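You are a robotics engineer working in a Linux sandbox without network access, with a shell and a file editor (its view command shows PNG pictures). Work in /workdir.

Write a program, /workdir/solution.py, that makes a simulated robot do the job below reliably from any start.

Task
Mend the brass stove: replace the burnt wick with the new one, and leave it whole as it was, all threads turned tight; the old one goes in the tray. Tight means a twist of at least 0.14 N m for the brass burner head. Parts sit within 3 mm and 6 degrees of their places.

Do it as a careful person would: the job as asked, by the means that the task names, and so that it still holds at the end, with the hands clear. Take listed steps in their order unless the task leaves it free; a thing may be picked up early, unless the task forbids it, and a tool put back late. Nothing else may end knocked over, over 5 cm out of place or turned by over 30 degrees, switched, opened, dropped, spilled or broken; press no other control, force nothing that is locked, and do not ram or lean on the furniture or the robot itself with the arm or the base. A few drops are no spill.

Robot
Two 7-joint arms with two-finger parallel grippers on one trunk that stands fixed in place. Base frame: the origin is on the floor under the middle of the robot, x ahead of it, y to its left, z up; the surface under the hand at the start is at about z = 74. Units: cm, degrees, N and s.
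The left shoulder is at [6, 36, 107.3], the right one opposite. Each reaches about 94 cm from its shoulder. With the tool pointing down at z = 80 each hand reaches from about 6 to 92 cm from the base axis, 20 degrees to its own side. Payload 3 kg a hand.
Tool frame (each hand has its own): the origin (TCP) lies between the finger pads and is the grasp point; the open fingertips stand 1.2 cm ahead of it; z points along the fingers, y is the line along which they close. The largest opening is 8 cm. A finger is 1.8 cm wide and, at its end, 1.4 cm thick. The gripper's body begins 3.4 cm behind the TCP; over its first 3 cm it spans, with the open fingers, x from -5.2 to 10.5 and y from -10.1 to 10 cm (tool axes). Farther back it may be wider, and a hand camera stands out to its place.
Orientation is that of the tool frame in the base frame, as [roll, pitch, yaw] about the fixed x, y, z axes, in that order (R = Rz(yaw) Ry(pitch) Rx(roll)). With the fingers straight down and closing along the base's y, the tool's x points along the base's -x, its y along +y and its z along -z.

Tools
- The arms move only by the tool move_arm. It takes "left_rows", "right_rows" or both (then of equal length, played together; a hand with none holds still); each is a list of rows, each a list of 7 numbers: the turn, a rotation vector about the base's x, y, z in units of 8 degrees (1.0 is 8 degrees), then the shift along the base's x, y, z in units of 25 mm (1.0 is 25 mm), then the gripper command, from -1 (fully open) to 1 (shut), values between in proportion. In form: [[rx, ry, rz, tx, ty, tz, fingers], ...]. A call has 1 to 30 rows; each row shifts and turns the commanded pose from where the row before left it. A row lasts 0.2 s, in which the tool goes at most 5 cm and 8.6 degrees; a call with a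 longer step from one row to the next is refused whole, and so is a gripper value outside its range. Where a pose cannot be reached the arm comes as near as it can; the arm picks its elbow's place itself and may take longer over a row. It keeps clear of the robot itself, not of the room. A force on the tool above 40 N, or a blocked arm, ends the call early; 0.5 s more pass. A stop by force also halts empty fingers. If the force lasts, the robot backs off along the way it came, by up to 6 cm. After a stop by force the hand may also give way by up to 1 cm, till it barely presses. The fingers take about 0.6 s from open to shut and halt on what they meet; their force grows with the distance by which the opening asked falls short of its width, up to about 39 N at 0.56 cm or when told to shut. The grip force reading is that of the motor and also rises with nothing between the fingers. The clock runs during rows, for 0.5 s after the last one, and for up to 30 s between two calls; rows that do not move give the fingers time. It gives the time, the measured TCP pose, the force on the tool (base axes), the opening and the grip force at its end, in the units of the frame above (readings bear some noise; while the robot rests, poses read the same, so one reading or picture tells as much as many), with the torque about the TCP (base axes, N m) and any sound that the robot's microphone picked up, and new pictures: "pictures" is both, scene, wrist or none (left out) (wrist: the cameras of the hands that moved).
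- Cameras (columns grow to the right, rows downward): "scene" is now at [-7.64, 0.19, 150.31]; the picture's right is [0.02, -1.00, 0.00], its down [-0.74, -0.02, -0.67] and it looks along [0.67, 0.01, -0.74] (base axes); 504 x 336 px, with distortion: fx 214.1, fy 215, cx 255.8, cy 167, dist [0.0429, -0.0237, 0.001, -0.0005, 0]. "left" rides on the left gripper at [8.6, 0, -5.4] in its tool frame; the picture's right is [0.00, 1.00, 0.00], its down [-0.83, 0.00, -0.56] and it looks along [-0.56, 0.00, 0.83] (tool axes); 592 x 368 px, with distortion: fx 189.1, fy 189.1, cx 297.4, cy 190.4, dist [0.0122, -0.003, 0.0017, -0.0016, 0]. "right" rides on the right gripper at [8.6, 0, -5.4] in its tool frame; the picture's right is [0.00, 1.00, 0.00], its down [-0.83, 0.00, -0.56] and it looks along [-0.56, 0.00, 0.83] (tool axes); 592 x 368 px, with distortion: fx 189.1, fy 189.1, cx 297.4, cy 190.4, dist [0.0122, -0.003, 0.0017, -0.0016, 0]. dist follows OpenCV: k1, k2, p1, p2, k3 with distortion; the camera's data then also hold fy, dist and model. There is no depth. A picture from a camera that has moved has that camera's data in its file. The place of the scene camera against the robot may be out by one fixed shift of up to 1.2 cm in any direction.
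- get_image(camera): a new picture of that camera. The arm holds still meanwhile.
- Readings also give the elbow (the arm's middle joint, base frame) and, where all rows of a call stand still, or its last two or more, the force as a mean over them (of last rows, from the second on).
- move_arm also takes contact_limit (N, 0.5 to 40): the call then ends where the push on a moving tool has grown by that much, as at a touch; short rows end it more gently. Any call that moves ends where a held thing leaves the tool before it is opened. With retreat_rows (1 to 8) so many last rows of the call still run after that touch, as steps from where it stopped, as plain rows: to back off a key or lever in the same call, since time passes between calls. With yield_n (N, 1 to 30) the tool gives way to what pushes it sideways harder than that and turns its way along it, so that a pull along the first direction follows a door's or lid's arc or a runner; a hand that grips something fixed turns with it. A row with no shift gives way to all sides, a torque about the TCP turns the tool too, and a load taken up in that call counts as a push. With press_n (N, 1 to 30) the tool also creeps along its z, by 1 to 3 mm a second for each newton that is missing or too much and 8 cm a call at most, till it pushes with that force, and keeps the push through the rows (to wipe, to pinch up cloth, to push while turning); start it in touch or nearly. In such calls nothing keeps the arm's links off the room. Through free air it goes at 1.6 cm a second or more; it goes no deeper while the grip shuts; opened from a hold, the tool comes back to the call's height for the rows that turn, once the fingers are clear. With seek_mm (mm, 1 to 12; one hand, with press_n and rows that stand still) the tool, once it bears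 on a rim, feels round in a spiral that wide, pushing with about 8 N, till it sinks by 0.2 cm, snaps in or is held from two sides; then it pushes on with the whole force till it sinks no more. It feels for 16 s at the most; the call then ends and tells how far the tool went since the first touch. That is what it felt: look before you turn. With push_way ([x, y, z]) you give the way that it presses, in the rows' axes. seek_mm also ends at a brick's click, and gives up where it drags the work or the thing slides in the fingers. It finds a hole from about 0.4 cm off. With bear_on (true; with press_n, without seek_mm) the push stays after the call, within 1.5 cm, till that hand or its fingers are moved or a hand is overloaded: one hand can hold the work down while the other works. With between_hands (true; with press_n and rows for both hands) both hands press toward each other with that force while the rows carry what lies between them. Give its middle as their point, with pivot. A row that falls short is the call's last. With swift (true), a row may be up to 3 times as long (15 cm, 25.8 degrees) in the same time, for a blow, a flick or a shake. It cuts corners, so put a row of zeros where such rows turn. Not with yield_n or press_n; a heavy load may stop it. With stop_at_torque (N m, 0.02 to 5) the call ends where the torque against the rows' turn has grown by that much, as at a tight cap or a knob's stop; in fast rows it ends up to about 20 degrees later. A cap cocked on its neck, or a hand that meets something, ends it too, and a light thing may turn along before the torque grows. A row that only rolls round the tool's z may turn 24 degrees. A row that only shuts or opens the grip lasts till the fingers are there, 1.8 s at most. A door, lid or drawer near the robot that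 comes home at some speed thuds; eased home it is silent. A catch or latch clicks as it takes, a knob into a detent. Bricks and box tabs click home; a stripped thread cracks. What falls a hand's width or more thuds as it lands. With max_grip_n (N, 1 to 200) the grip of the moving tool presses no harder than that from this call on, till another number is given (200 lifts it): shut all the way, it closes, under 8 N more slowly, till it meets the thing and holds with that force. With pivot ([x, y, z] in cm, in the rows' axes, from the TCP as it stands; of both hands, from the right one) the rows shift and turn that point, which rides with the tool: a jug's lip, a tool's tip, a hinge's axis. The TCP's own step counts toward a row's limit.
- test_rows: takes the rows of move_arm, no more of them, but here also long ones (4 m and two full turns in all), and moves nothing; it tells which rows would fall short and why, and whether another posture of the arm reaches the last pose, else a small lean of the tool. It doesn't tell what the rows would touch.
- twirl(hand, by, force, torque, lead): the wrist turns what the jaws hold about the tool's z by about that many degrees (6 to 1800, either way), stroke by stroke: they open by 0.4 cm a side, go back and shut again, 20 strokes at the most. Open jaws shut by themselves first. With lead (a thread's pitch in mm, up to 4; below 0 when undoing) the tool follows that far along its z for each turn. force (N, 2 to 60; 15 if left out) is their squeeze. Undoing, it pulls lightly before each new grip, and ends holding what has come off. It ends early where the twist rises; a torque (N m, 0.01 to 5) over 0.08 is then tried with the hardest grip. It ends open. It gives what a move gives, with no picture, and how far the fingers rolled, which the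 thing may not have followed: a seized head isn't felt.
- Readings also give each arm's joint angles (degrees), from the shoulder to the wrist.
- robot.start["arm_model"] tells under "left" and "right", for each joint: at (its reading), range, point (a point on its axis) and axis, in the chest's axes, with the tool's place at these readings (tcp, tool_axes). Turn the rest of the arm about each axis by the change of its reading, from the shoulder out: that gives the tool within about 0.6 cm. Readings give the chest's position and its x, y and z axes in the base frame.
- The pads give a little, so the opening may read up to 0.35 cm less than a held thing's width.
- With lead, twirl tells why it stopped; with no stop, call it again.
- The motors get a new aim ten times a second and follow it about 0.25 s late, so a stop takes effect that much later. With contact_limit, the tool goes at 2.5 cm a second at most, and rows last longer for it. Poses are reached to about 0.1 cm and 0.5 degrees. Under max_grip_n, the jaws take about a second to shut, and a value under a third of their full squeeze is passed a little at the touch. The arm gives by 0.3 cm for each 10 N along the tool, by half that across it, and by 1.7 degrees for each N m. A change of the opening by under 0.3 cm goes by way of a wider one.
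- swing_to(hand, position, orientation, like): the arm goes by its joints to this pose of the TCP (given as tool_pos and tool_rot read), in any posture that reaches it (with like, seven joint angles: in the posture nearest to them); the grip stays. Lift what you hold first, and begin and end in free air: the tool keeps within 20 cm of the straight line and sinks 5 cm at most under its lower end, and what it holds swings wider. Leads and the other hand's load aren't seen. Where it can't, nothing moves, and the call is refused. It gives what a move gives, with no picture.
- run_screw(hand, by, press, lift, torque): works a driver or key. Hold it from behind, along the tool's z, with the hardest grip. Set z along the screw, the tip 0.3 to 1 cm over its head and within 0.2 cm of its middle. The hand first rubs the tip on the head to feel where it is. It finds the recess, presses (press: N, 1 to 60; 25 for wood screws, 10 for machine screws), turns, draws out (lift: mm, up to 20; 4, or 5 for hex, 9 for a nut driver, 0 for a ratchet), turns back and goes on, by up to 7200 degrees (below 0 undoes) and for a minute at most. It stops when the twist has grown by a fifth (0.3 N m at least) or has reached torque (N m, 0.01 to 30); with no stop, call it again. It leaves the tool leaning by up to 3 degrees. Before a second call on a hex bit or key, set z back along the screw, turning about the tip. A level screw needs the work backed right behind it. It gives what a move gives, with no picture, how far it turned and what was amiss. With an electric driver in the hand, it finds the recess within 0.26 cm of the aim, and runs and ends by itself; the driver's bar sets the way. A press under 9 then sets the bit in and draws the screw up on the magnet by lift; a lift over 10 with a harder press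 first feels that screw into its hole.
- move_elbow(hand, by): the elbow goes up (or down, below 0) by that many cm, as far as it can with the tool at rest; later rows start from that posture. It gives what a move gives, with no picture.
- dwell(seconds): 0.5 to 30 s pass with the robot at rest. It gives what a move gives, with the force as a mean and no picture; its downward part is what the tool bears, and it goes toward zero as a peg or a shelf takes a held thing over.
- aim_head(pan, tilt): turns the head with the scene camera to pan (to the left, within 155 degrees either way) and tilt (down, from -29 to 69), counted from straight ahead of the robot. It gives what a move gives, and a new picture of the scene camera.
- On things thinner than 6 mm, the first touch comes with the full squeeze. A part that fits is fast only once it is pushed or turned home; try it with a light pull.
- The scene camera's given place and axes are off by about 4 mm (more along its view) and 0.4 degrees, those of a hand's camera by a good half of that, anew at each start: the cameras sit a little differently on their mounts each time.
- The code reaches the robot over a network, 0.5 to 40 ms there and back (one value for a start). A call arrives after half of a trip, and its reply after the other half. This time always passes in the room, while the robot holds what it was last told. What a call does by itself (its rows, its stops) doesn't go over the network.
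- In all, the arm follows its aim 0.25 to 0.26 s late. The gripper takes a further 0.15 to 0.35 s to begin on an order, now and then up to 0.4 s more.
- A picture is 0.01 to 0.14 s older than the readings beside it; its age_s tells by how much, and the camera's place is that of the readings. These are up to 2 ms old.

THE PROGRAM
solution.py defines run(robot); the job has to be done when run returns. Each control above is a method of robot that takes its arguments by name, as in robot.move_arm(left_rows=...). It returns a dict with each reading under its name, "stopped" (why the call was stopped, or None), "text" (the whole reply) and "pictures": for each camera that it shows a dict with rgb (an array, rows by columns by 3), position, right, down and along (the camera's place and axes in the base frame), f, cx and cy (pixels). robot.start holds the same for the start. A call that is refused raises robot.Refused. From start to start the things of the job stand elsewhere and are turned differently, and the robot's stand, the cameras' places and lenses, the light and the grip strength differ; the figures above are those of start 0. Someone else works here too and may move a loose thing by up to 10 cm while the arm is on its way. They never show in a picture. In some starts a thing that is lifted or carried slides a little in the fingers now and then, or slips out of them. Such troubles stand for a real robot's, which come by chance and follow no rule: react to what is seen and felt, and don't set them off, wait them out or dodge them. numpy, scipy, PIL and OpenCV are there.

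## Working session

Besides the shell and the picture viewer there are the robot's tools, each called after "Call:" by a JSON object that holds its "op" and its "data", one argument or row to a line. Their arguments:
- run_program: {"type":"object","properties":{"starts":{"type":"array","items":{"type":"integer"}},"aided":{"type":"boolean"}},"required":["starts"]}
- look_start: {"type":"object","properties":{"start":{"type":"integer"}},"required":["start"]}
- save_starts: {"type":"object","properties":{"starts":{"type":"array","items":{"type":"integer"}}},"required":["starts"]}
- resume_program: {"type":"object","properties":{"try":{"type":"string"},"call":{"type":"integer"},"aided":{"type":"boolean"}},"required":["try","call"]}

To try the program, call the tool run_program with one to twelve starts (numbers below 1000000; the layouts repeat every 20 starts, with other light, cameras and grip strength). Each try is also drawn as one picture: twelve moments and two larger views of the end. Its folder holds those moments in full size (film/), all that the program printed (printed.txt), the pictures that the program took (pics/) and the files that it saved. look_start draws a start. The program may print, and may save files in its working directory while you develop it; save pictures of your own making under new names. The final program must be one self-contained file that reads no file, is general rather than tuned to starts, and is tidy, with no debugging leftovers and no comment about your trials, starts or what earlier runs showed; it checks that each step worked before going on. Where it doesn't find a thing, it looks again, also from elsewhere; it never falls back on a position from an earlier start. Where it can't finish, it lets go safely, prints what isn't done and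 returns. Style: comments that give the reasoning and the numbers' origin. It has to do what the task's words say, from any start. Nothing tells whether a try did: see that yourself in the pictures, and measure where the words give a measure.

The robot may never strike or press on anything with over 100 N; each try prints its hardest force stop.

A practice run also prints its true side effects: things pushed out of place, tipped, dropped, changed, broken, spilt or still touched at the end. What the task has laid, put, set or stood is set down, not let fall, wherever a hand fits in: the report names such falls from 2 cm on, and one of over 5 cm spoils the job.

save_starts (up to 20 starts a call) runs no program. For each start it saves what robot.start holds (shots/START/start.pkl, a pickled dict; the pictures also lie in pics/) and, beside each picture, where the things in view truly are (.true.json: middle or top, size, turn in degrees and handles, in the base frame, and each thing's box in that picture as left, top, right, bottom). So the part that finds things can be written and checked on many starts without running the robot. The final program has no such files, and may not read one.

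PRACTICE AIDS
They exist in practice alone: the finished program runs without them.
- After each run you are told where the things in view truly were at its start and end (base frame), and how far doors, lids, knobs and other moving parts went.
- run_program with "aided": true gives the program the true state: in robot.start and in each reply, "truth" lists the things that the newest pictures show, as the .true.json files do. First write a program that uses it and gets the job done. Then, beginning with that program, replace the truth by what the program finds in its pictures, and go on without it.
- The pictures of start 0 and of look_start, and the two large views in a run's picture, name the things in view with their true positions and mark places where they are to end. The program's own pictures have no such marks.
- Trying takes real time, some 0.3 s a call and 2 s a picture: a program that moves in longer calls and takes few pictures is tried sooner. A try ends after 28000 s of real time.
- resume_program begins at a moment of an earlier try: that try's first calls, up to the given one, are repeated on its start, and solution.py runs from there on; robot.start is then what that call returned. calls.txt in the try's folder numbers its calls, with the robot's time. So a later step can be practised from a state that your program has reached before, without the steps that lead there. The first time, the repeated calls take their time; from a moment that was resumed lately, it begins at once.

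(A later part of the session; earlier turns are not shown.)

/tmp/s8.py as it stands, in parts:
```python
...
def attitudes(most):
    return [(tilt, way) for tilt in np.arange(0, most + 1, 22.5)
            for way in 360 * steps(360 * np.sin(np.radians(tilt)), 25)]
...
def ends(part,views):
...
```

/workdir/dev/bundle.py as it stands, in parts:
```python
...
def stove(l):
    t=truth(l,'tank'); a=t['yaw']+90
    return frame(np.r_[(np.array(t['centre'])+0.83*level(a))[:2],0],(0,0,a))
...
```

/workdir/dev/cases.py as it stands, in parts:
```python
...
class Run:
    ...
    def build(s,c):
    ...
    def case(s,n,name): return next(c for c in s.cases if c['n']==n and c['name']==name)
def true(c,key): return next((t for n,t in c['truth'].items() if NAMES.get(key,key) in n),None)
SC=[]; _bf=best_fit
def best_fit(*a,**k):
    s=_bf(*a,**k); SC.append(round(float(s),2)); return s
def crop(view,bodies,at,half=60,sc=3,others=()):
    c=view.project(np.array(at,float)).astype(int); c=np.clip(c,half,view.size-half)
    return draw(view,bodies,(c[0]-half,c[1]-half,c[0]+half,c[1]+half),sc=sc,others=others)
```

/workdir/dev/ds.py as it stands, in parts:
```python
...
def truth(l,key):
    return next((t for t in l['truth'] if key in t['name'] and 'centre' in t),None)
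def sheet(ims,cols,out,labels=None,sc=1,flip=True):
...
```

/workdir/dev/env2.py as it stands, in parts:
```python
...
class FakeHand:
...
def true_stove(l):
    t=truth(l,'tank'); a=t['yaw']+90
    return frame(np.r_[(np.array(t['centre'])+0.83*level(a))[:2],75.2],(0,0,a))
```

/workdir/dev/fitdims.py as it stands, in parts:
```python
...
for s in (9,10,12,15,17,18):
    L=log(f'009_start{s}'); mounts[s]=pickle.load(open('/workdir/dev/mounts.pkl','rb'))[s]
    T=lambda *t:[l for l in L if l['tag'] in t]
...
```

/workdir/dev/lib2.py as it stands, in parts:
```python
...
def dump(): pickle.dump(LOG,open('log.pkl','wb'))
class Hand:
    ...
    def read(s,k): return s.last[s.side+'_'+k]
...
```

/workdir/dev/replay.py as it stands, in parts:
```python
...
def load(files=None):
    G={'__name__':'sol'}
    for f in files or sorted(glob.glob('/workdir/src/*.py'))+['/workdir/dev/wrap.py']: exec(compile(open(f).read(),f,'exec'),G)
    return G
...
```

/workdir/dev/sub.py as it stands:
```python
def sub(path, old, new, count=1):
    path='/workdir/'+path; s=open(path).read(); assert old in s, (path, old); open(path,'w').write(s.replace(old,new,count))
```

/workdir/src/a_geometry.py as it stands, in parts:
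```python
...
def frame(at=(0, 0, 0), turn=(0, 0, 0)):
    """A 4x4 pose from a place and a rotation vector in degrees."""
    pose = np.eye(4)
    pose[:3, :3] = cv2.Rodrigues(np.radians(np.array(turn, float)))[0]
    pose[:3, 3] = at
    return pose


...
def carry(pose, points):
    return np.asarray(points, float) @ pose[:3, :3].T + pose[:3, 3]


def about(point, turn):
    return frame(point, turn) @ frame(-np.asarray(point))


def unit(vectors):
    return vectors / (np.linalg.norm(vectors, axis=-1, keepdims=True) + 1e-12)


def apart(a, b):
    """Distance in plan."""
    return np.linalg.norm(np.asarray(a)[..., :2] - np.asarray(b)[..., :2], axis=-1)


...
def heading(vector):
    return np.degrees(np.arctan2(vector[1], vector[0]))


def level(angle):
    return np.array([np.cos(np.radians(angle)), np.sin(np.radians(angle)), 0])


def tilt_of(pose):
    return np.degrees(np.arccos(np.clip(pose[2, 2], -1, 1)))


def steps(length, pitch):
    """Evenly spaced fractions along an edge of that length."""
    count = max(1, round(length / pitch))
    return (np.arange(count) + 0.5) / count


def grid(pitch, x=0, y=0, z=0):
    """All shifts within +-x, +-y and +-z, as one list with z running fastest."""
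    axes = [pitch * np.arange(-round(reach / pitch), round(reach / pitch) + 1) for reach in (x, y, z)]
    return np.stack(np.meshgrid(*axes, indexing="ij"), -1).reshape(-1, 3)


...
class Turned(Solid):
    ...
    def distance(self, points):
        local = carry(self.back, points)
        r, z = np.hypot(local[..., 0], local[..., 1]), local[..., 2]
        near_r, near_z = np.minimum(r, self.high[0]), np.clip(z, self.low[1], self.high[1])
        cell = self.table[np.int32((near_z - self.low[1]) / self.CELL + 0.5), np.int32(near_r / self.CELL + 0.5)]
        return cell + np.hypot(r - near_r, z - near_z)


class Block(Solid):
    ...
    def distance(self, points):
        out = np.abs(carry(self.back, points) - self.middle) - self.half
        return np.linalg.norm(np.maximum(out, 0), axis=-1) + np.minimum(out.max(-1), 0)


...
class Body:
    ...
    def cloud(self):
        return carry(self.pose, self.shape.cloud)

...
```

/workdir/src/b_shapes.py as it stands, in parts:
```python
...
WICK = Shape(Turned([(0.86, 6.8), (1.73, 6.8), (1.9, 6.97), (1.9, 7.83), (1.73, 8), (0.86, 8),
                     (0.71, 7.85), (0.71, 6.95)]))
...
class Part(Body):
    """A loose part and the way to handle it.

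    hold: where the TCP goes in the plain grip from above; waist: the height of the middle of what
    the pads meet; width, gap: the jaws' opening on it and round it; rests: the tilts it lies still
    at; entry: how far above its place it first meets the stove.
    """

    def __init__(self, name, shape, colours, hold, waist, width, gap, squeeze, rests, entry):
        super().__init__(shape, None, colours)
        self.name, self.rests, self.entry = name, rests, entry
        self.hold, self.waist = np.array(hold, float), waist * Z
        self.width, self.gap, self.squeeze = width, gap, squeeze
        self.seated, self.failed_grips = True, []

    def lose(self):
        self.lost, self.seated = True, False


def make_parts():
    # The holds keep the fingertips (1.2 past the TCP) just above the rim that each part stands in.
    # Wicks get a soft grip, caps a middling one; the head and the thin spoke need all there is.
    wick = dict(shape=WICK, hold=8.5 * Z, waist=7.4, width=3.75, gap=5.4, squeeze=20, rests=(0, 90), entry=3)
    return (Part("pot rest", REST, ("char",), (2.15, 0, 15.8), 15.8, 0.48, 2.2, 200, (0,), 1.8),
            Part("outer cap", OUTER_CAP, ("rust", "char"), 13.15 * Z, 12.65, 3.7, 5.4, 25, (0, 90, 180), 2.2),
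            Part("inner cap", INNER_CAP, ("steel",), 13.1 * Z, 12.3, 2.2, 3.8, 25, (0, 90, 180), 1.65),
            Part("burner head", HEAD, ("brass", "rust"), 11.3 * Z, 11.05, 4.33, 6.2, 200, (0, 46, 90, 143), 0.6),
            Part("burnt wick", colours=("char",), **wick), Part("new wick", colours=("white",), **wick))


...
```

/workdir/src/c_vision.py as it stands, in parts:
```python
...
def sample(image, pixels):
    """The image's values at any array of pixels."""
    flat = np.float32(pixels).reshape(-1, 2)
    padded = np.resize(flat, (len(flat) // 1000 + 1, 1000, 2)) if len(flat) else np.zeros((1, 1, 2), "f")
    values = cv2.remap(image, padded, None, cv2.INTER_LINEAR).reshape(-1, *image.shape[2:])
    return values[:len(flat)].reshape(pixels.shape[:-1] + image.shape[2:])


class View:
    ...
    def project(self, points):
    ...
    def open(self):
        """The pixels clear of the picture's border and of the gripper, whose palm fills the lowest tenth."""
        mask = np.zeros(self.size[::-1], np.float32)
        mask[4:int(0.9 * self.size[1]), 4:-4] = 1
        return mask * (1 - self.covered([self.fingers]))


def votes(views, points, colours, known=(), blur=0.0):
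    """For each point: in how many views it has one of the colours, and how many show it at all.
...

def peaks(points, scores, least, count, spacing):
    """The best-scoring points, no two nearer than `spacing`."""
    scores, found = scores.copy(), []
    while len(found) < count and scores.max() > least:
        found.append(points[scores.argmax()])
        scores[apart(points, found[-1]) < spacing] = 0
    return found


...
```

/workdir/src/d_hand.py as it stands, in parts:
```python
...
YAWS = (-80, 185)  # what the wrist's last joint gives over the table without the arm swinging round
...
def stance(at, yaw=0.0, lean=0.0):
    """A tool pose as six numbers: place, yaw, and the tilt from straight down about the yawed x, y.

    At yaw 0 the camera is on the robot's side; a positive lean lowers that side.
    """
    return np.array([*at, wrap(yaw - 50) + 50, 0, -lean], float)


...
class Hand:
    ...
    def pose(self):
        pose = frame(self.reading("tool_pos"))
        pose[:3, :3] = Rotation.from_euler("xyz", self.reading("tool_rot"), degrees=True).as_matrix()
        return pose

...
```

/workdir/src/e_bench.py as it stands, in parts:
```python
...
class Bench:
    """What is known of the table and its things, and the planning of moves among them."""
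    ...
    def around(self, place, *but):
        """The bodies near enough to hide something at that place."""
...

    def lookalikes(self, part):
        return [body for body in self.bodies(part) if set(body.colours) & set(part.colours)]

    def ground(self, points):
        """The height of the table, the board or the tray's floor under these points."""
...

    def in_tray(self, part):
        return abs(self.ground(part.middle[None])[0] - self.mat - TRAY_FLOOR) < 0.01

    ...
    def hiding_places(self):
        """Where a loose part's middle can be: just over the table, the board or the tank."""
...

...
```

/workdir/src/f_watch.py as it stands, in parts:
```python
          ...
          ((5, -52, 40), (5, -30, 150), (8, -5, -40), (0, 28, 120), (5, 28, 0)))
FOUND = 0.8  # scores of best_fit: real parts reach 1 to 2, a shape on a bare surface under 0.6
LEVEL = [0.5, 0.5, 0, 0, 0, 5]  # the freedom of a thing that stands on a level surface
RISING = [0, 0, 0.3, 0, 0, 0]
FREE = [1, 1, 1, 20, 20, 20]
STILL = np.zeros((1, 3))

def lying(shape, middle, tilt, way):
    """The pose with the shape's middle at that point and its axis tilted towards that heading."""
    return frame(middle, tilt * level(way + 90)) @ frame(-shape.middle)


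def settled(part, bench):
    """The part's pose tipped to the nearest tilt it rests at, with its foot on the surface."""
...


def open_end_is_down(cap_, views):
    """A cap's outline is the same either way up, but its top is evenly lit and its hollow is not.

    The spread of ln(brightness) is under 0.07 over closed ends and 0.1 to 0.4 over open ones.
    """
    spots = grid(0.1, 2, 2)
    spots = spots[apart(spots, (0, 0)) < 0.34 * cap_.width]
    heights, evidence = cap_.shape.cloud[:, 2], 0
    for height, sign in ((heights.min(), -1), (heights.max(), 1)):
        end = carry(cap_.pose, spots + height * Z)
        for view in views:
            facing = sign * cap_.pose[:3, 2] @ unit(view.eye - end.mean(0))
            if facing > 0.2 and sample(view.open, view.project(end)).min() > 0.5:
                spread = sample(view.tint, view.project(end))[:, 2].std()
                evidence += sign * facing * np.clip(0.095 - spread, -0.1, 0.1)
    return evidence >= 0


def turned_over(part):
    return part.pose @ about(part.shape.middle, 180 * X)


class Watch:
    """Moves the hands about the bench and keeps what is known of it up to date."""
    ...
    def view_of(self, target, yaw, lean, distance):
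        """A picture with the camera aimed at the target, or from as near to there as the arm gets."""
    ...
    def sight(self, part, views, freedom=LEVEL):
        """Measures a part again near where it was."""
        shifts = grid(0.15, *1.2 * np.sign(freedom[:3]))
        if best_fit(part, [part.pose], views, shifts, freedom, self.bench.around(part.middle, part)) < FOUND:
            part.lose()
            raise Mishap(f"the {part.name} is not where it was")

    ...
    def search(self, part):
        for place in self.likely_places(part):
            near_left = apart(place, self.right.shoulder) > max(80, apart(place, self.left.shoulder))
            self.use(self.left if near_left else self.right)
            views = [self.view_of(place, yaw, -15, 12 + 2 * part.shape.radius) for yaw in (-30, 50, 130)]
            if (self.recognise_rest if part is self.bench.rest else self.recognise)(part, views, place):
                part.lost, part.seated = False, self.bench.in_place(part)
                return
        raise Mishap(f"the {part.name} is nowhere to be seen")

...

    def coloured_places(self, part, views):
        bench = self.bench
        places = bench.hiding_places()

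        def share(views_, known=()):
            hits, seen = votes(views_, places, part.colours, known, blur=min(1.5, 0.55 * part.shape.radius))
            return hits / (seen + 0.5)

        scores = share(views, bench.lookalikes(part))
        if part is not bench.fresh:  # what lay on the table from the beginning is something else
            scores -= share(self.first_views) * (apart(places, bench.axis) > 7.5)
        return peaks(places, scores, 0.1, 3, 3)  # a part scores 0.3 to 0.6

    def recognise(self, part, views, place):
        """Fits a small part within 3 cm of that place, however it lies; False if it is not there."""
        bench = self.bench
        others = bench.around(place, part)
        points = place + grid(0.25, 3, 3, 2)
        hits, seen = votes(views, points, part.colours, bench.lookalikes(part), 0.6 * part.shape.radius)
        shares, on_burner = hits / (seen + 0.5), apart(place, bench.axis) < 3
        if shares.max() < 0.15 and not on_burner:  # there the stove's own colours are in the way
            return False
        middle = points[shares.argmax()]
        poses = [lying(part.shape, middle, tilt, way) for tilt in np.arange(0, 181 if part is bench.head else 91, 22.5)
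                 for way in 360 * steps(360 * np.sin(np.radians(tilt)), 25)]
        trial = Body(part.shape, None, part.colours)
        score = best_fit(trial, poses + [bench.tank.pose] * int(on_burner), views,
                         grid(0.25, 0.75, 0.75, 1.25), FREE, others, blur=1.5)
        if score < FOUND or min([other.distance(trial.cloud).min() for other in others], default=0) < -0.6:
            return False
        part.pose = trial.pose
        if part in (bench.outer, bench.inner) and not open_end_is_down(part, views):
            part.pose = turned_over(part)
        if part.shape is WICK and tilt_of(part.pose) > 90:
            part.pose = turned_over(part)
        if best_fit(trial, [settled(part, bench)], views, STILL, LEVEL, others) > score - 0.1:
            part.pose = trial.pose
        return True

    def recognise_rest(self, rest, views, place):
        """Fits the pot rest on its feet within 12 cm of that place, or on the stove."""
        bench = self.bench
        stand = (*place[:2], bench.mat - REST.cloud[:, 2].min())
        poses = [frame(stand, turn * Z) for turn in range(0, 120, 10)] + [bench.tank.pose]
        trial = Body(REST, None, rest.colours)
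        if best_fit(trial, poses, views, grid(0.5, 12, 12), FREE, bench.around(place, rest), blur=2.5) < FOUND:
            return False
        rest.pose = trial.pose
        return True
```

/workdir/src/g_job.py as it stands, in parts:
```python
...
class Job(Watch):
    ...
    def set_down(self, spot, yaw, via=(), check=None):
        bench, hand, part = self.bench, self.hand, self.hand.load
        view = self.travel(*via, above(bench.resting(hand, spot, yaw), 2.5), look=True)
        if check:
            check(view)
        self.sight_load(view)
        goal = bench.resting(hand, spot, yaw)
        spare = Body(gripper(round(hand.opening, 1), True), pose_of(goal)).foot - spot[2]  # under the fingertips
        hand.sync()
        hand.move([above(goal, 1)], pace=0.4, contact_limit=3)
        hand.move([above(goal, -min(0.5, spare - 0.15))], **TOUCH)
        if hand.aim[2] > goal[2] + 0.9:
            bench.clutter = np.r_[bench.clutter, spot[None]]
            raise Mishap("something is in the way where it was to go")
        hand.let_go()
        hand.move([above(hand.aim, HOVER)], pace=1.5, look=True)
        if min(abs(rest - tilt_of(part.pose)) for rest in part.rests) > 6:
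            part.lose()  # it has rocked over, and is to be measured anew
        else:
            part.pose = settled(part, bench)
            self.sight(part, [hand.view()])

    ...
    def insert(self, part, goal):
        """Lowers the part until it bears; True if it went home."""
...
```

View /workdir/view/out.png

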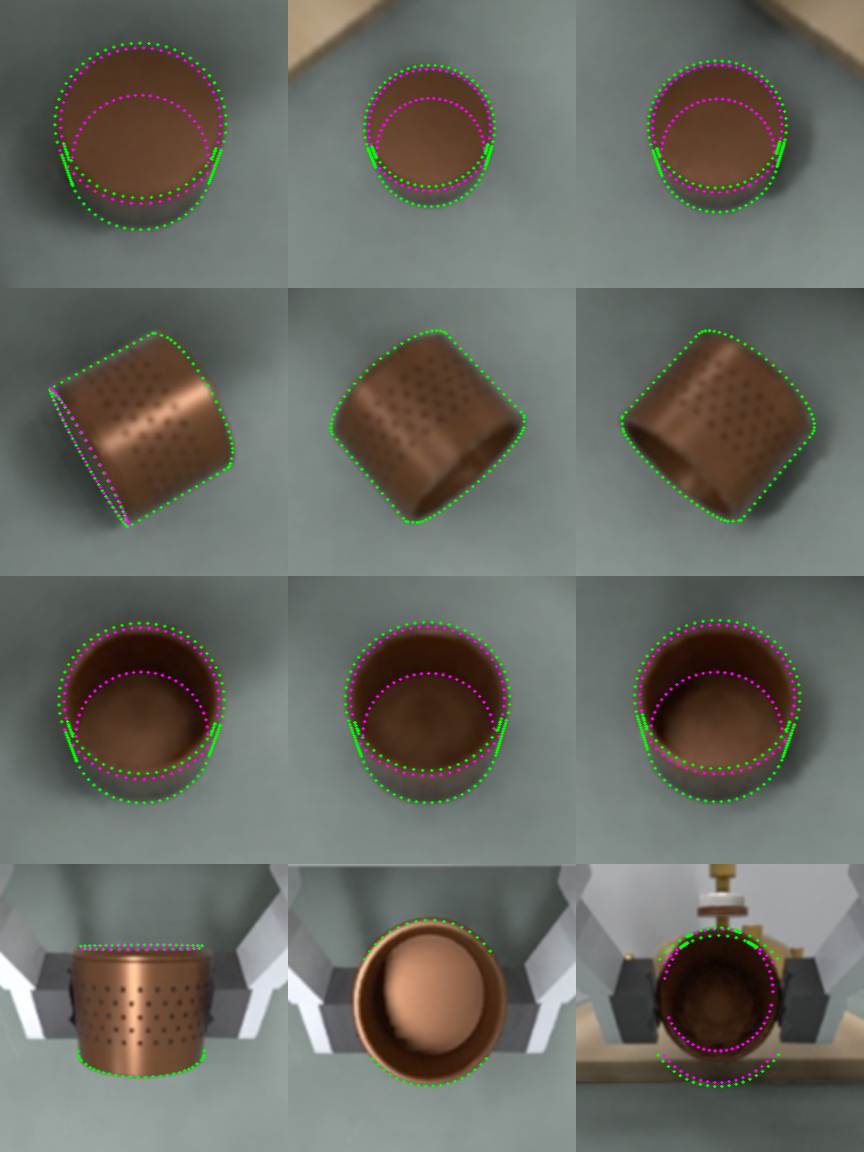

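```bash
cd /workdir && cat dev/ds.py | head -30; cat > /tmp/u8.py <<'E'
exec(open('/workdir/dev/cases.py').read())
import glob,os
M=pickle.load(open('/workdir/dev/mounts.pkl','rb'))
def measure(p,v,sign,hh):
    spots=grid(p.width/24,2,2); spots=spots[apart(spots,(0,0))<0.36*p.width]
    end=carry(p.pose,spots+hh*Z); f=sign*p.pose[:3,2]@unit(v.eye-end.mean(0))
    if f<0.15 or sample(v.open,v.project(end)).min()<0.5: return None
    t=sample(v.tint,v.project(end))[:,2]; A=np.c_[spots[:,:2],np.ones(len(t))]
    r=t-A@np.linalg.lstsq(A,t,rcond=None)[0]
    return f,t.std(),r.std(),t.mean()-v.hand.mat_tint[2]
rows=[]
def add(tag,p,views,tt):
    hs=p.shape.cloud[:,2]
    for v in views:
        for sign,hh in ((-1,hs.min()),(1,hs.max())):
            m=measure(p,v,sign,hh)
            if m:
                up=sign*p.pose[2,2]
                kind='lying' if 60<tt<120 else ('closed' if (tt<90)==(up>0) else 'open')
                rows.append((p.name[0],kind,tag,m))
for run in sorted(os.path.basename(p) for p in glob.glob('/workdir/runs/01[37]*')):
    R=Run(run)
    for c in R.cases:
        if c['name'] in('sight','recognise') and 'cap' in c['args'][0][1]:
            job,a=R.build(c); p=a[0]; t=true(c,p.name)
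            if t is None: continue
            try: r=getattr(job,c['name'])(*a)
            except Mishap: continue
            if r is False: continue
            add(run[1:3]+run[9:]+'#%d'%c['n'],p,a[1],t['tilt'])
pickle.dump(rows,open('/tmp/ends.pkl','wb'))
for n in 'oi':
    for kind in ('closed','open','lying'):
        v=np.array([m for a,k,_,m in rows if a==n and k==kind])
        if len(v): print(n,kind,len(v),'facing',v[:,0].min().round(2),'std',np.percentile(v[:,1],[0,50,90,100]).round(3).tolist(),'resid',np.percentile(v[:,2],[0,50,90,100]).round(3).tolist(),'mean',np.percentile(v[:,3],[0,50,100]))
for a,k,tag,m in rows:
    if k!='closed': print(a,k,tag,np.round(m,3).tolist())
E
OMP_NUM_THREADS=1 python /tmp/u8.py; sed -n 40,60p /tmp/s8.py
```

```text
import pickle, cv2, numpy as np
_c={}
def log(run):
    if run not in _c:
        L=pickle.load(open(f'/workdir/runs/{run}/log.pkl','rb'))
        _c.clear(); _c[run]=L
    return _c[run]
def pic(l):
    p=dict(l['pic']); p['rgb']=cv2.imdecode(p['png'],1); return p
def truth(l,key):
    return next((t for t in l['truth'] if key in t['name'] and 'centre' in t),None)
def sheet(ims,cols,out,labels=None,sc=1,flip=True):
    o=[]
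    for i,im in enumerate(ims):
        im=np.ascontiguousarray(im[::-1,::-1,::-1] if flip else im[...,::-1])
        im=np.clip(im,0,255).astype(np.uint8)
        if sc!=1: im=cv2.resize(im,None,fx=sc,fy=sc,interpolation=cv2.INTER_CUBIC if sc>1 else cv2.INTER_AREA)
        if labels: cv2.putText(im,str(labels[i]),(3,12),0,0.4,(0,255,255),1)
        o.append(im)
    h=max(i.shape[0] for i in o);w=max(i.shape[1] for i in o); rows=(len(o)+cols-1)//cols
    M=np.zeros((rows*h,cols*w,3),np.uint8)
    for k,i in enumerate(o): M[k//cols*h:k//cols*h+i.shape[0],k%cols*w:k%cols*w+i.shape[1]]=i
    cv2.imwrite(f'/workdir/view/{out}.png',M)
o closed 61 facing 0.4 std [0.011, 0.033, 0.051, 0.17] resid [0.009, 0.021, 0.027, 0.03] mean [-1.21 -0.97 -0.73]
o open 4 facing 0.93 std [0.339, 0.612, 0.652, 0.661] resid [0.161, 0.264, 0.4, 0.449] mean [-2.   -1.9  -1.41]
o lying 20 facing 0.18 std [0.192, 0.324, 0.34, 0.403] resid [0.082, 0.09, 0.177, 0.259] mean [-2.79 -1.87 -1.5 ]
i closed 64 facing 0.48 std [0.006, 0.042, 0.055, 0.112] resid [0.004, 0.015, 0.022, 0.027] mean [-0.39 -0.01  0.5 ]
o lying 176#297 [0.181, 0.192, 0.174, -1.538]
o lying 176#297 [0.19, 0.349, 0.259, -1.5]
o lying 176#299 [0.843, 0.278, 0.203, -2.794]
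o open 176#315 [0.943, 0.592, 0.241, -1.91]
o open 176#315 [0.932, 0.339, 0.161, -1.898]
o open 176#315 [0.93, 0.632, 0.287, -2.001]
o open 176#318 [0.993, 0.661, 0.449, -1.408]
o lying 176#329 [0.792, 0.403, 0.145, -2.665]
o lying 176#331 [0.569, 0.32, 0.094, -1.895]
o lying 176#341 [0.585, 0.339, 0.089, -1.845]
o lying 176#343 [0.581, 0.333, 0.09, -1.898]
o lying 176#353 [0.572, 0.315, 0.087, -1.812]
o lying 176#355 [0.58, 0.325, 0.082, -1.871]
o lying 176#365 [0.58, 0.333, 0.092, -1.772]
o lying 176#367 [0.576, 0.337, 0.087, -2.002]
o lying 176#377 [0.569, 0.307, 0.087, -1.861]
o lying 176#379 [0.573, 0.317, 0.095, -1.815]
o lying 176#389 [0.579, 0.338, 0.09, -1.938]
o lying 176#391 [0.58, 0.329, 0.093, -1.917]
o lying 176#401 [0.581, 0.323, 0.091, -1.803]
o lying 176#403 [0.577, 0.316, 0.089, -1.77]
o lying 176#413 [0.583, 0.329, 0.094, -1.947]
o lying 176#415 [0.577, 0.316, 0.085, -1.944]
o lying 176#425 [0.576, 0.317, 0.09, -1.861]
        e=''
        if k in('outer','inner'):
            e=ends(part,V)
        print(s,k,'sc %.2f'%sc.max(),mid-t['centre'],'free %.2f rest %.2f'%(qf,qr),part.middle-t['centre'],'tilt %.0f/%d'%(tilt_of(part.pose),t['tilt']),'foot %.2f'%part.foot,'%.1fs'%(time.time()-t0),e,flush=True)
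        if k in('outer','inner','burner'): ims.append(draw(V[1],[part],sc=200)); lab.append(f'{s} {k} {t["tilt"]}')
sheet(ims,7,'out'+sys.argv[2],lab)
```

```bash
cd /workdir && cat > /tmp/ed3.py <<'E'
import sys; sys.path.insert(0,'/workdir/dev')
from sub import sub
sub('src/c_vision.py','''def peaks(''','''def blobs(views, points, part, known=()):
    """The share of the part's colour round each point, less that in a wider ring.

    So a patch of the part's size scores 0.2 to 0.6, and the edge of a large area of that colour little.
    """
    shares = []
    for reach in (1, 2.7):
        hits, seen = votes(views, points, part.colours, known, reach * min(1.5, 0.55 * part.shape.radius))
        shares.append(hits / (seen + 0.5))
    return shares[0] - 1.2 * shares[1]


def peaks(''')
s=open('/workdir/src/f_watch.py').read()
a=s.index('    def coloured_places(self, part, views):'); b=s.index('    def recognise_rest(')
s=s[:a]+'''    def coloured_places(self, part, views):
        bench = self.bench
        places = bench.hiding_places()
        scores = blobs(views, places, part, bench.lookalikes(part))
        if part is not bench.fresh:  # what lay on the table from the beginning is something else
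            scores -= blobs(self.first_views, places, part).clip(0) * (apart(places, bench.axis) > 7.5)
        return peaks(places, scores, 0.05, 3, 3)

    def recognise(self, part, views, place):
        """Fits a small part within 3 cm of that place, however it lies; False if it is not there."""
        bench = self.bench
        others = bench.around(place, part)
        points = place + grid(0.25, 3, 3, 2)
        points = points[points[:, 2] > bench.mat + 0.4]
        scores, on_burner = blobs(views, points, part, bench.lookalikes(part)), apart(place, bench.axis) < 3
        if scores.max() < 0.05 and not on_burner:  # there the stove's own colours are in the way
            return False
        middle = points[scores.argmax()]
        poses = [lying(part.shape, middle, tilt, way) for tilt in np.arange(0, 181 if part is bench.head else 91, 22.5)
                 for way in 360 * steps(360 * np.sin(np.radians(tilt)), 25)]
        trial = Body(part.shape, None, part.colours)
        score = best_fit(trial, poses + [bench.tank.pose] * int(on_burner), views,
                         grid(0.25, 1, 1, 1.25), FREE, others, blur=1.5)
        if score < part.least or min([other.distance(trial.cloud).min() for other in others], default=0) < -0.6:
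            return False
        part.pose = turned_over(trial) if part.shape is WICK and tilt_of(trial.pose) > 90 else trial.pose
        if best_fit(trial, [settled(part, bench)], views, STILL, LEVEL, others) > score - 0.1:
            part.pose = trial.pose
        return True

    def tell_ends(self, cap_, views):
        """Turns the cap's pose over if its ends have been mixed up; one that lies is looked into."""
        if 50 < tilt_of(cap_.pose) < 130:
            yaws = [stance(cap_.middle, heading(cap_.pose[:3, 2]) + turn)[3] for turn in (0, 180)]
            views = [self.view_of(cap_.middle, yaw, 10, 17) for yaw in yaws if YAWS[0] < yaw < YAWS[1]]
        if not open_end_is_down(cap_, views):
            cap_.pose = turned_over(cap_)

'''+s[b:]
a=s.index('def open_end_is_down'); b=s.index('def turned_over')
s=s[:a]+'''def open_end_is_down(cap_, views):
    """A cap's outline is the same either way up, but its flat top is smoothly lit and its hollow is not.

    ln(brightness) strays from a plane by under 0.03 over closed ends and by 0.08 or more over open ones.
    """
    spots = grid(cap_.width / 24, 2, 2)
    spots = spots[apart(spots, (0, 0)) < 0.36 * cap_.width]
    plane, heights, evidence = spots + Z, cap_.shape.cloud[:, 2], 0
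    for height, sign in ((heights.min(), -1), (heights.max(), 1)):
        end = carry(cap_.pose, spots + height * Z)
        for view in views:
            facing = sign * cap_.pose[:3, 2] @ unit(view.eye - end.mean(0))
            if facing > 0.3 and sample(view.open, view.project(end)).min() > 0.5:
                light = sample(view.tint, view.project(end))[:, 2]
                stray = np.std(light - plane @ np.linalg.lstsq(plane, light, rcond=None)[0])
                evidence += sign * facing * np.clip(np.log(0.05 / stray), -1, 1)
    return evidence >= 0


'''+s[b:]
open('/workdir/src/f_watch.py','w').write(s)
sub('src/f_watch.py','''            if (self.recognise_rest if part is self.bench.rest else self.recognise)(part, views, place):
''','''            if (self.recognise_rest if part is self.bench.rest else self.recognise)(part, views, place):
                if part in (self.bench.outer, self.bench.inner):
                    self.tell_ends(part, views)
''')
sub('src/f_watch.py','''FOUND = 0.8  # scores of best_fit: real parts reach 1 to 2, a shape on a bare surface under 0.6
''','')
sub('src/f_watch.py','self.bench.around(part.middle, part)) < FOUND:','self.bench.around(part.middle, part)) < part.least:')
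sub('src/f_watch.py','blur=2.5) < FOUND:','blur=2.5) < rest.least:')
sub('src/b_shapes.py','''    at; entry: how far above its place it first meets the stove.
''','''    at; entry: how far above its place it first meets the stove; least: the score of `best_fit` that
    counts as seeing it, about two thirds of its usual one.
''')
sub('src/b_shapes.py','squeeze, rests, entry):','squeeze, rests, entry, least):')
sub('src/b_shapes.py','self.name, self.rests, self.entry = name, rests, entry','self.name, self.rests, self.entry, self.least = name, rests, entry, least')
sub('src/b_shapes.py','200, (0,), 1.8)','200, (0,), 1.8, 0.9)')
sub('src/b_shapes.py','(0, 90, 180), 2.2)','(0, 90, 180), 2.2, 1.0)')
sub('src/b_shapes.py','(0, 90, 180), 1.65)','(0, 90, 180), 1.65, 0.75)')
sub('src/b_shapes.py','(0, 46, 90, 143), 0.6)','(0, 46, 90, 143), 0.6, 0.8)')
sub('src/b_shapes.py','''Part("burnt wick", colours=("char",), **wick), Part("new wick", colours=("white",), **wick))''','''Part("burnt wick", colours=("char",), least=1.0, **wick),
            Part("new wick", colours=("white",), least=1.3, **wick))''')
E
python /tmp/ed3.py; cat > dev/rec.py <<'E'
"""recognise on the saved close views (run 009) and on logged cases"""
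exec(open('/workdir/dev/cases.py').read())
import glob,os
M=pickle.load(open('/workdir/dev/mounts.pkl','rb'))
def strays(p,views):
    out=[]
    spots=grid(p.width/24,2,2); spots=spots[apart(spots,(0,0))<0.36*p.width]; hs=p.shape.cloud[:,2]
    for sign,hh in ((-1,hs.min()),(1,hs.max())):
        for v in views:
            end=carry(p.pose,spots+hh*Z); f=sign*p.pose[:3,2]@unit(v.eye-end.mean(0))
            if f>0.3 and sample(v.open,v.project(end)).min()>0.5:
                t=sample(v.tint,v.project(end))[:,2]; A=spots+Z; out.append('%+d %.1f:%.3f'%(sign,f,np.std(t-A@np.linalg.lstsq(A,t,rcond=None)[0])))
    return ' '.join(out)
def report(tag,job,p,V,place,t):
    n=len(SC); t0=time.time(); r=job.recognise(p,V,place); e=''
    if r and 'cap' in p.name:
        if not open_end_is_down(p,V): p.pose=turned_over(p)
        e=strays(p,V)
    print(tag,p.name[:7],r,SC[n:],(p.middle-t['centre'],'tilt %.0f/%d'%(tilt_of(p.pose),t['tilt'])) if r and t else ('off %.0f'%apart(place,t['centre']) if t else ''),'%.0fs'%(time.time()-t0),e,flush=True)
if sys.argv[1]=='set':
    class Rb: pass
    for s in eval(sys.argv[2]):
        L=log(f'009_start{s}'); H=FakeHand(M[s]); v=H.view(L[1]); px=v.project(grid(1,18,45)+[64,-8,74]); ti=sample(v.tint,px[sample(v.open,px)>0.9])
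        m=ti[:,0]<=np.percentile(ti[:,0],30)
        for _ in range(4): H.mat_tint=np.median(ti[m],0); m=np.abs(ti-H.mat_tint)[:,:2].max(1)<0.04
        job=Watch.__new__(Watch); b=job.bench=Bench(); P=dict(zip(('rest','outer','inner','burner','burnt','new wick'),b.parts))
        b.tank.pose=true_stove(L[37]); b.board.pose=frame((-1,-2,0))@true_stove(L[1]); b.tray.pose=frame((0,90,74))
        for k,p in list(P.items())[1:]:
            ls=[l for l in L if l['tag']=='near '+k]
            if not ls or truth(ls[-1],k) is None: continue
            t=truth(ls[-1],k); report(str(s),job,p,[H.view(l) for l in ls],np.array(t['centre'])+[1,-1,0.5],t); p.pose=None
else:
    for run in sorted(os.path.basename(p) for p in glob.glob('/workdir/runs/'+sys.argv[2])):
        R=Run(run)
        for c in [c for c in R.cases if c['name']=='recognise'][:4]:
            job,a=R.build(c); report(run[1:3]+run[9:]+'#%d'%c['n'],job,*a,true(c,a[0].name))
E
(OMP_NUM_THREADS=1 python dev/rec.py set "range(9,19)" > /tmp/o1 2>&1 & OMP_NUM_THREADS=1 python dev/rec.py log '01[37]*' > /tmp/o2 2>&1; wait); cat /tmp/o1 /tmp/o2 | sed 's/array//'
```

```text
9 inner c True [1.18, 1.18] (([-0.02, -0.05,  0.01]), 'tilt 90/90') 5s -1 0.3:0.163 -1 0.4:0.249
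9 burnt w True [1.75, 1.76] (([0.  , 0.06, 0.  ]), 'tilt 0/0') 6s 
9 new wic True [2.04, 2.05] (([ 0.03, -0.05,  0.  ]), 'tilt 0/0') 5s 
10 inner c True [1.31, 1.29] (([ 0.05,  0.04, -0.02]), 'tilt 0/0') 4s +1 0.8:0.009 +1 0.8:0.008 +1 0.8:0.005
10 burner  True [1.3, 1.29] (([-0.05,  0.06,  0.  ]), 'tilt 0/0') 14s 
10 burnt w True [1.32, 1.31] (([-0.01, -0.01,  0.  ]), 'tilt 0/180') 5s 
10 new wic True [1.63, 0.47] (([0.  , 0.  , 0.02]), 'tilt 1/0') 5s 
11 inner c True [1.03, 1.03] (([0.03, 0.02, 0.01]), 'tilt 90/90') 4s -1 0.5:0.084 +1 0.5:0.053
11 burner  True [1.36, 1.31] (([-0.01, -0.02,  0.1 ]), 'tilt 46/46') 19s 
11 burnt w True [1.61, 0.24] (([ 0.03, -0.04, -0.02]), 'tilt 18/18') 6s 
11 new wic True [1.91, 1.92] (([0.02, 0.02, 0.  ]), 'tilt 0/0') 7s 
12 outer c True [1.5, 1.58] (([ 0.05, -0.01,  0.05]), 'tilt 180/180') 6s -1 0.9:0.145 -1 0.9:0.121 -1 0.9:0.182
12 inner c True [1.21, 1.13] (([-0.03,  0.08, -0.02]), 'tilt 180/180') 4s -1 0.9:0.176 -1 0.9:0.144 -1 0.9:0.162
12 burner  True [1.29, 1.29] (([ 0.01, -0.07,  0.06]), 'tilt 143/143') 14s 
12 burnt w True [1.31, 0.61] (([ 0.06,  0.01, -0.05]), 'tilt 25/155') 5s 
12 new wic True [1.97, 1.98] (([0.03, 0.02, 0.  ]), 'tilt 0/0') 5s 
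13 outer c True [1.65, 1.65] (([0.1 , 0.1 , 0.05]), 'tilt 180/180') 5s -1 0.8:0.189 -1 0.8:0.184 -1 0.8:0.104
13 inner c True [1.09, 1.1] (([0.02, 0.08, 0.01]), 'tilt 90/90') 4s -1 0.4:0.096
13 burner  True [1.38, 0.0] (([0.07, 0.02, 0.12]), 'tilt 0/0') 13s 
13 burnt w False [0.98] off 1 5s 
13 new wic True [1.83, 1.7] (([ 0.03, -0.05,  0.07]), 'tilt 1/0') 4s 
14 outer c True [1.61, 1.65] (([0.03, 0.  , 0.05]), 'tilt 180/180') 5s -1 0.8:0.176 -1 0.8:0.176 -1 0.8:0.117
14 inner c True [1.22, 1.27] (([-0.02, -0.01, -0.02]), 'tilt 180/180') 5s -1 0.9:0.192 -1 0.9:0.092 -1 0.9:0.132
14 burner  True [1.39, 1.35] (([0.03, 0.03, 0.  ]), 'tilt 0/0') 12s 
14 burnt w True [1.55, 0.0] (([-0.02, -0.01, -0.03]), 'tilt 51/50') 5s 
14 new wic True [2.1, 0.72] (([0.03, 0.03, 0.06]), 'tilt 44/43') 3s 
15 outer c True [1.49, 1.0] (([-0.01,  0.15, -0.28]), 'tilt 154/90') 5s -1 0.8:0.222 -1 1.0:0.237 -1 0.9:0.403
15 burner  True [1.43, 1.34] (([-0.04, -0.03,  0.1 ]), 'tilt 46/46') 11s 
15 burnt w True [1.53, 0.94] (([ 0.01, -0.01,  0.04]), 'tilt 26/155') 4s 
15 new wic True [1.95, 1.94] (([-0.08, -0.  ,  0.  ]), 'tilt 0/0') 3s 
16 outer c True [1.72, 1.7] (([0.02, 0.03, 0.05]), 'tilt 180/180') 5s -1 0.9:0.168 -1 0.9:0.122 -1 0.9:0.194
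16 burner  True [1.18, 1.18] (([-0.02,  0.05,  0.  ]), 'tilt 0/0') 8s 
16 new wic True [1.67, 0.44] (([0.03, 0.03, 0.01]), 'tilt 1/0') 3s 
17 burnt w True [1.72, 1.71] (([0.05, 0.04, 0.  ]), 'tilt 0/180') 3s 
17 new wic True [1.96, 2.0] (([-0.06,  0.02,  0.  ]), 'tilt 0/0') 3s 
18 burnt w True [1.67, 1.67] (([0.03, 0.03, 0.  ]), 'tilt 0/180') 3s 
18 new wic True [1.97, 1.96] (([0.06, 0.05, 0.  ]), 'tilt 0/0') 3s 
130#31 new wic True [2.17, 1.02] (([-0.05,  0.05,  0.  ]), 'tilt 35/34') 5s 
131#31 new wic True [2.1, 1.43] (([ 0.03, -0.05, -0.15]), 'tilt 22/24') 5s 
131#335 inner c True [1.56, 1.55] (([ 0.04,  0.02, -0.07]), 'tilt 0/0') 4s +1 0.9:0.014 +1 0.9:0.025 +1 0.9:0.010
132#34 new wic True [2.01, 2.0] (([ 0.  ,  0.04, -0.03]), 'tilt 0/0') 5s 
132#266 new wic False [] off 7 0s 
132#281 new wic True [2.08, 2.01] (([ 0.03, -0.01, -0.03]), 'tilt 0/0') 5s 
133#32 new wic True [2.02, 2.01] (([ 0.  ,  0.01, -0.02]), 'tilt 0/0') 6s 
133#75 inner c True [1.53, 1.5] (([ 0.05,  0.05, -0.05]), 'tilt 0/0') 5s +1 1.0:0.011 +1 1.0:0.016 +1 0.9:0.011
134#31 new wic True [2.14, 1.29] (([-0.01,  0.04, -0.01]), 'tilt 23/23') 5s 
1710#32 new wic True [2.1, 2.09] (([-0.01,  0.03, -0.02]), 'tilt 0/0') 4s 
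1711#31 new wic True [2.12, 2.13] (([-0.01,  0.  , -0.01]), 'tilt 0/0') 5s 
1711#274 outer c True [1.98, 0.0] (([-0.05,  0.02, -0.07]), 'tilt 1/0') 7s +1 0.9:0.030 +1 0.9:0.020 +1 0.9:0.012
1712#31 new wic True [2.1, 2.12] (([-0.  ,  0.01,  0.02]), 'tilt 0/0') 5s 
1712#37 new wic True [2.04, 2.05] (([-0.  ,  0.02,  0.02]), 'tilt 0/0') 6s 
1712#161 new wic True [2.1, 2.1] (([-0.02,  0.03,  0.02]), 'tilt 0/0') 5s 
1712#175 new wic True [2.12, 2.11] (([-0.01,  0.01,  0.02]), 'tilt 0/0') 5s 
175#32 new wic True [2.06, 2.08] (([ 0.01, -0.01,  0.02]), 'tilt 0/0') 5s 
176#31 new wic True [2.07, 2.08] (([ 0.03, -0.02, -0.03]), 'tilt 0/0') 5s 
176#265 outer c False [] off 8 0s 
176#279 outer c True [1.99, 1.96] (([ 0.03, -0.01,  0.02]), 'tilt 0/0') 6s +1 0.9:0.029 +1 1.0:0.015 +1 1.0:0.020
176#297 outer c True [1.59, 1.58] (([-0.01, -0.  , -0.07]), 'tilt 90/90') 5s 
177#31 new wic True [2.01, 1.98] (([ 0.04, -0.03, -0.02]), 'tilt 0/0') 4s 
178#31 new wic True [2.09, 2.09] (([-0.01, -0.01,  0.01]), 'tilt 0/0') 4s 
178#51 new wic True [2.1, 2.12] (([-0.02, -0.  ,  0.01]), 'tilt 0/0') 4s 
178#71 new wic True [2.08, 2.09] (([-0.01, -0.01,  0.01]), 'tilt 0/0') 4s 
178#91 new wic True [2.06, 2.08] (([-0.01, -0.01,  0.01]), 'tilt 0/0') 5s 
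179#34 new wic True [2.06, 2.07] (([ 0.04, -0.03, -0.  ]), 'tilt 0/0') 5s 
179#54 new wic False [0.98] off 44 4s 
179#872 burnt w True [1.82, 0.0] (([-0.03, -0.05,  0.01]), 'tilt 6/0') 5s 
```

```bash
cd /workdir && cat > /tmp/ed4.py <<'E'
import sys; sys.path.insert(0,'/workdir/dev')
from sub import sub
s=open('/workdir/src/f_watch.py').read()
a=s.index('def lying('); b=s.index('def open_end_is_down')
s=s[:a]+'''def attitudes(shape, middle, tilts):
    """Poses with the shape's middle at that point and its axis at these tilts, 25 degrees apart all round."""
    return [frame(middle, tilt * level(way)) @ frame(-shape.middle)
            for tilt in tilts for way in 360 * steps(360 * np.sin(np.radians(tilt)), 25)]


'''+s[b:]
a=s.index('        middle = points[scores.argmax()]'); b=s.index('    def tell_ends')
s=s[:a]+'''        middle = points[scores.argmax()]
        free, lying = Body(part.shape, None, part.colours), Body(part.shape, None, part.colours)
        poses = attitudes(part.shape, middle, np.arange(0, 181 if part is bench.head else 91, 22.5))
        score = best_fit(free, poses + [bench.tank.pose] * int(on_burner), views,
                         grid(0.25, 1, 1, 1.25), FREE, others, blur=1.5)
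        # Lying at rest on the surface is likelier than any other way, so that may fit a little worse.
        poses = [bench.settled(part, pose) for pose in (free.pose, *attitudes(part.shape, middle, part.rests))]
        lying_score = best_fit(lying, poses, views, grid(0.2, 1.2, 1.2), LEVEL, others)
        best = lying if lying_score > score - 0.1 else free
        overlap = -min([other.distance(best.cloud).min() for other in others], default=0)
        if max(score, lying_score) < part.least or overlap > 0.6:
            return False
        part.pose = turned_over(best) if part.shape is WICK and tilt_of(best.pose) > 90 else best.pose
        return True

'''+s[b:]
open('/workdir/src/f_watch.py','w').write(s)
sub('src/e_bench.py','''    def in_tray(self''','''    def settled(self, part, pose):
        """That pose of the part, tipped to the nearest tilt it rests at, with its foot on the surface."""
        middle, tilt = carry(pose, part.shape.middle), tilt_of(pose)
        tip = min(np.subtract(part.rests, tilt), key=abs)
        body = Body(part.shape, about(middle, tip * level(heading(pose[:3, 2]) + 90)) @ pose)
        return frame((self.ground(middle[None])[0] - body.foot) * Z) @ body.pose

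    def in_tray(self''')
sub('src/g_job.py','part.pose = settled(part, bench)','part.pose = bench.settled(part, part.pose)')
sub('src/b_shapes.py','least=1.0, **wick','least=0.9, **wick')
E
python /tmp/ed4.py; (OMP_NUM_THREADS=1 python dev/rec.py set "range(9,14)" > /tmp/o1 2>&1 & OMP_NUM_THREADS=1 python dev/rec.py set "range(14,19)" > /tmp/o2 2>&1; wait); cat /tmp/o1 /tmp/o2 | sed 's/array//' | cut -c1-90; cat > /tmp/u7.py <<'E'
exec(open('/workdir/dev/cases.py').read())
ims=[]; R=Run('017_start6')
c=R.case(318,'sight'); job,a=R.build(c); ims.append(crop(a[1][0],[a[0]],a[0].middle,80,2.5))
c=R.case(325,'sight_load'); job,a=R.build(c); p=job.hand.load; print(p.middle,tilt_of(p.pose),true(c,'outer')); ims.append(crop(a[0],[p],p.middle,80,2.5))
sheet(ims,3,'out')
E
python /tmp/u7.py; python dev/calls.py 017_start6 318 329 | cut -c1-220
```

```text
9 inner c True [1.18, 1.19] (([-0.02, -0.05,  0.01]), 'tilt 90/90') 3s -1 0.3:0.163 -1 0.4
9 burnt w True [1.74, 1.76] (([0.  , 0.06, 0.  ]), 'tilt 0/0') 4s 
9 new wic True [2.04, 2.05] (([ 0.03, -0.05,  0.  ]), 'tilt 0/0') 4s 
10 inner c True [1.31, 1.29] (([ 0.05,  0.04, -0.02]), 'tilt 0/0') 3s +1 0.8:0.009 +1 0.8:
10 burner  True [1.3, 1.29] (([-0.05,  0.07,  0.  ]), 'tilt 0/0') 11s 
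10 burnt w True [1.32, 1.32] (([-0., -0.,  0.]), 'tilt 0/180') 4s 
10 new wic True [1.63, 0.88] (([0.  , 0.  , 0.02]), 'tilt 1/0') 4s 
11 inner c True [0.99, 1.03] (([0.02, 0.01, 0.01]), 'tilt 90/90') 3s -1 0.5:0.084 +1 0.5:0
11 burner  True [1.36, 1.31] (([-0.01, -0.01,  0.1 ]), 'tilt 46/46') 12s 
11 burnt w True [1.61, 1.16] (([ 0.03, -0.04, -0.02]), 'tilt 17/18') 5s 
11 new wic True [1.9, 1.91] (([0.02, 0.02, 0.  ]), 'tilt 0/0') 6s 
12 outer c True [1.46, 1.58] (([ 0.05, -0.01,  0.05]), 'tilt 180/180') 5s -1 0.9:0.145 -1 
12 inner c True [1.21, 1.15] (([-0.03,  0.06, -0.02]), 'tilt 180/180') 5s -1 0.9:0.179 -1 
12 burner  True [1.29, 1.29] (([ 0.01, -0.07,  0.06]), 'tilt 143/143') 17s 
12 burnt w True [1.32, 0.58] (([ 0.05,  0.05, -0.01]), 'tilt 28/155') 6s 
12 new wic True [1.99, 1.98] (([0.03, 0.02, 0.  ]), 'tilt 0/0') 5s 
13 outer c True [1.73, 1.65] (([0.1 , 0.1 , 0.05]), 'tilt 180/180') 7s -1 0.8:0.186 -1 0.8
13 inner c True [1.09, 1.09] (([0.02, 0.08, 0.01]), 'tilt 90/90') 5s -1 0.4:0.095
13 burner  True [1.38, 0.0] (([0.07, 0.02, 0.12]), 'tilt 0/0') 13s 
13 burnt w False [0.94, 0.0] off 1 4s 
13 new wic True [1.83, 1.74] (([ 0.04, -0.03,  0.  ]), 'tilt 0/0') 4s 
14 outer c True [1.63, 1.64] (([0.02, 0.  , 0.05]), 'tilt 180/180') 4s -1 0.8:0.176 -1 0.8
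14 inner c True [1.22, 1.27] (([-0.02, -0.01, -0.02]), 'tilt 180/180') 4s -1 0.9:0.193 -1 
14 burner  True [1.39, 1.35] (([0.04, 0.03, 0.  ]), 'tilt 0/0') 10s 
14 burnt w True [1.55, 0.0] (([-0.02, -0.01, -0.03]), 'tilt 51/50') 4s 
14 new wic True [2.1, 0.85] (([0.02, 0.04, 0.05]), 'tilt 44/43') 4s 
15 outer c True [1.79, 1.71] (([-0.03, -0.04, -0.05]), 'tilt 90/90') 4s 
15 burner  True [1.43, 1.34] (([-0.04, -0.03,  0.09]), 'tilt 46/46') 10s 
15 burnt w True [1.53, 0.46] (([ 0.01, -0.01,  0.04]), 'tilt 26/155') 5s 
15 new wic True [1.94, 1.95] (([-0.08, -0.  ,  0.  ]), 'tilt 0/0') 3s 
16 outer c True [1.72, 1.7] (([0.02, 0.03, 0.05]), 'tilt 180/180') 6s -1 0.9:0.168 -1 0.9:
16 burner  True [1.18, 1.18] (([-0.02,  0.05,  0.  ]), 'tilt 0/0') 11s 
16 new wic True [1.67, 0.85] (([0.03, 0.03, 0.01]), 'tilt 1/0') 4s 
17 burnt w True [1.72, 1.71] (([0.05, 0.04, 0.  ]), 'tilt 0/180') 7s 
17 new wic True [1.96, 2.0] (([-0.06,  0.02,  0.  ]), 'tilt 0/0') 5s 
18 burnt w True [1.67, 1.67] (([0.03, 0.03, 0.  ]), 'tilt 0/180') 6s 
18 new wic True [1.97, 1.98] (([0.06, 0.05, 0.  ]), 'tilt 0/0') 5s 
[ 60.49 -26.01  78.47] 105.63510884372435 {'name': 'drilled outer cap', 'centre': [60.5, -24.3, 78.0], 'size': [3.7, 3.7, 2.9], 'yaw': -179.0, 'tilt': 107, 'foot_top_z': [75.7, 80.2]}
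318 r 6 rows [  0.     0.   -14.82] g-0.35 {'pictures': 'wrist'} -> [60.17, -27.83, 80.25] [-179.5, -48.3, 134.8] F [-0.5, -0.1, 0.6] op 5.35 
319 r 3 rows [ 0.26 -0.05 -4.52] g-0.35 {'contact_limit': 5, 'pictures': 'none'} -> [60.43, -27.89, 75.75] [-180.0, -47.8, 134.7] F [0.4, -0.9, -0.1] op 5.35 
320 r 1 rows [0. 0. 0.] g1.00 {'max_grip_n': 25, 'pictures': 'none'} -> [60.45, -27.9, 75.76] [-180.0, -47.8, 134.7] F [-1.0, -0.2, 0.2] op 3.68 
321 r 1 rows [0. 0. 0.] g1.00 {'pictures': 'none'} -> [60.45, -27.89, 75.76] [179.9, -47.8, 134.7] F [-0.4, 0.3, 0.1] op 3.68 
322 r 4 rows [0.  0.  2.4] g1.00 {'pictures': 'none'} -> [60.49, -27.84, 78.11] [-180.0, -47.8, 134.7] F [0.1, -0.2, -0.1] op 3.68 
323 test_rows [ 0.07  1.62 -1.94] every row is in reach
324 r 30 rows [0.05 1.26 2.26] g1.00 {'pictures': 'none'} -> [60.5, -26.6, 80.48] [180.0, 9.6, -120.0] F [1.0, -0.2, -0.7] op 3.62 
325 r 8 rows [ 0.02  0.36 -1.69] g1.00 {'pictures': 'wrist'} -> [60.49, -26.27, 78.56] [179.8, 25.9, -90.1] F [0.0, 0.3, -0.5] op 3.62 
326 r 4 rows [ 0.03  0.04 -1.41] g1.00 {'contact_limit': 3, 'pictures': 'none'} -> [60.59, -26.33, 77.21] [-179.9, 23.2, -90.0] F [0.5, -0.2, -0.3] op 3.62 
327 r 10 rows [ 0.   0.  -1.5] g1.00 {'contact_limit': 3, 'pictures': 'none'} -> [60.57, -26.25, 76.84] [180.0, 23.3, -90.0] F [-0.5, -0.1, 0.3] op 3.62 stopped in row 5 (right hand): the force on the tool changed by as 
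328 r 1 rows [0. 0. 0.] g-0.33 {'pictures': 'none'} -> [60.57, -26.25, 76.84] [180.0, 23.3, -90.0] F [-0.4, 0.3, 0.5] op 5.29 
329 r 4 rows [0.  0.  4.5] g-0.33 {'pictures': 'wrist'} -> [60.5, -26.21, 81.44] [180.0, 23.3, -90.0] F [0.5, 0.9, -0.2] op 5.29 
```

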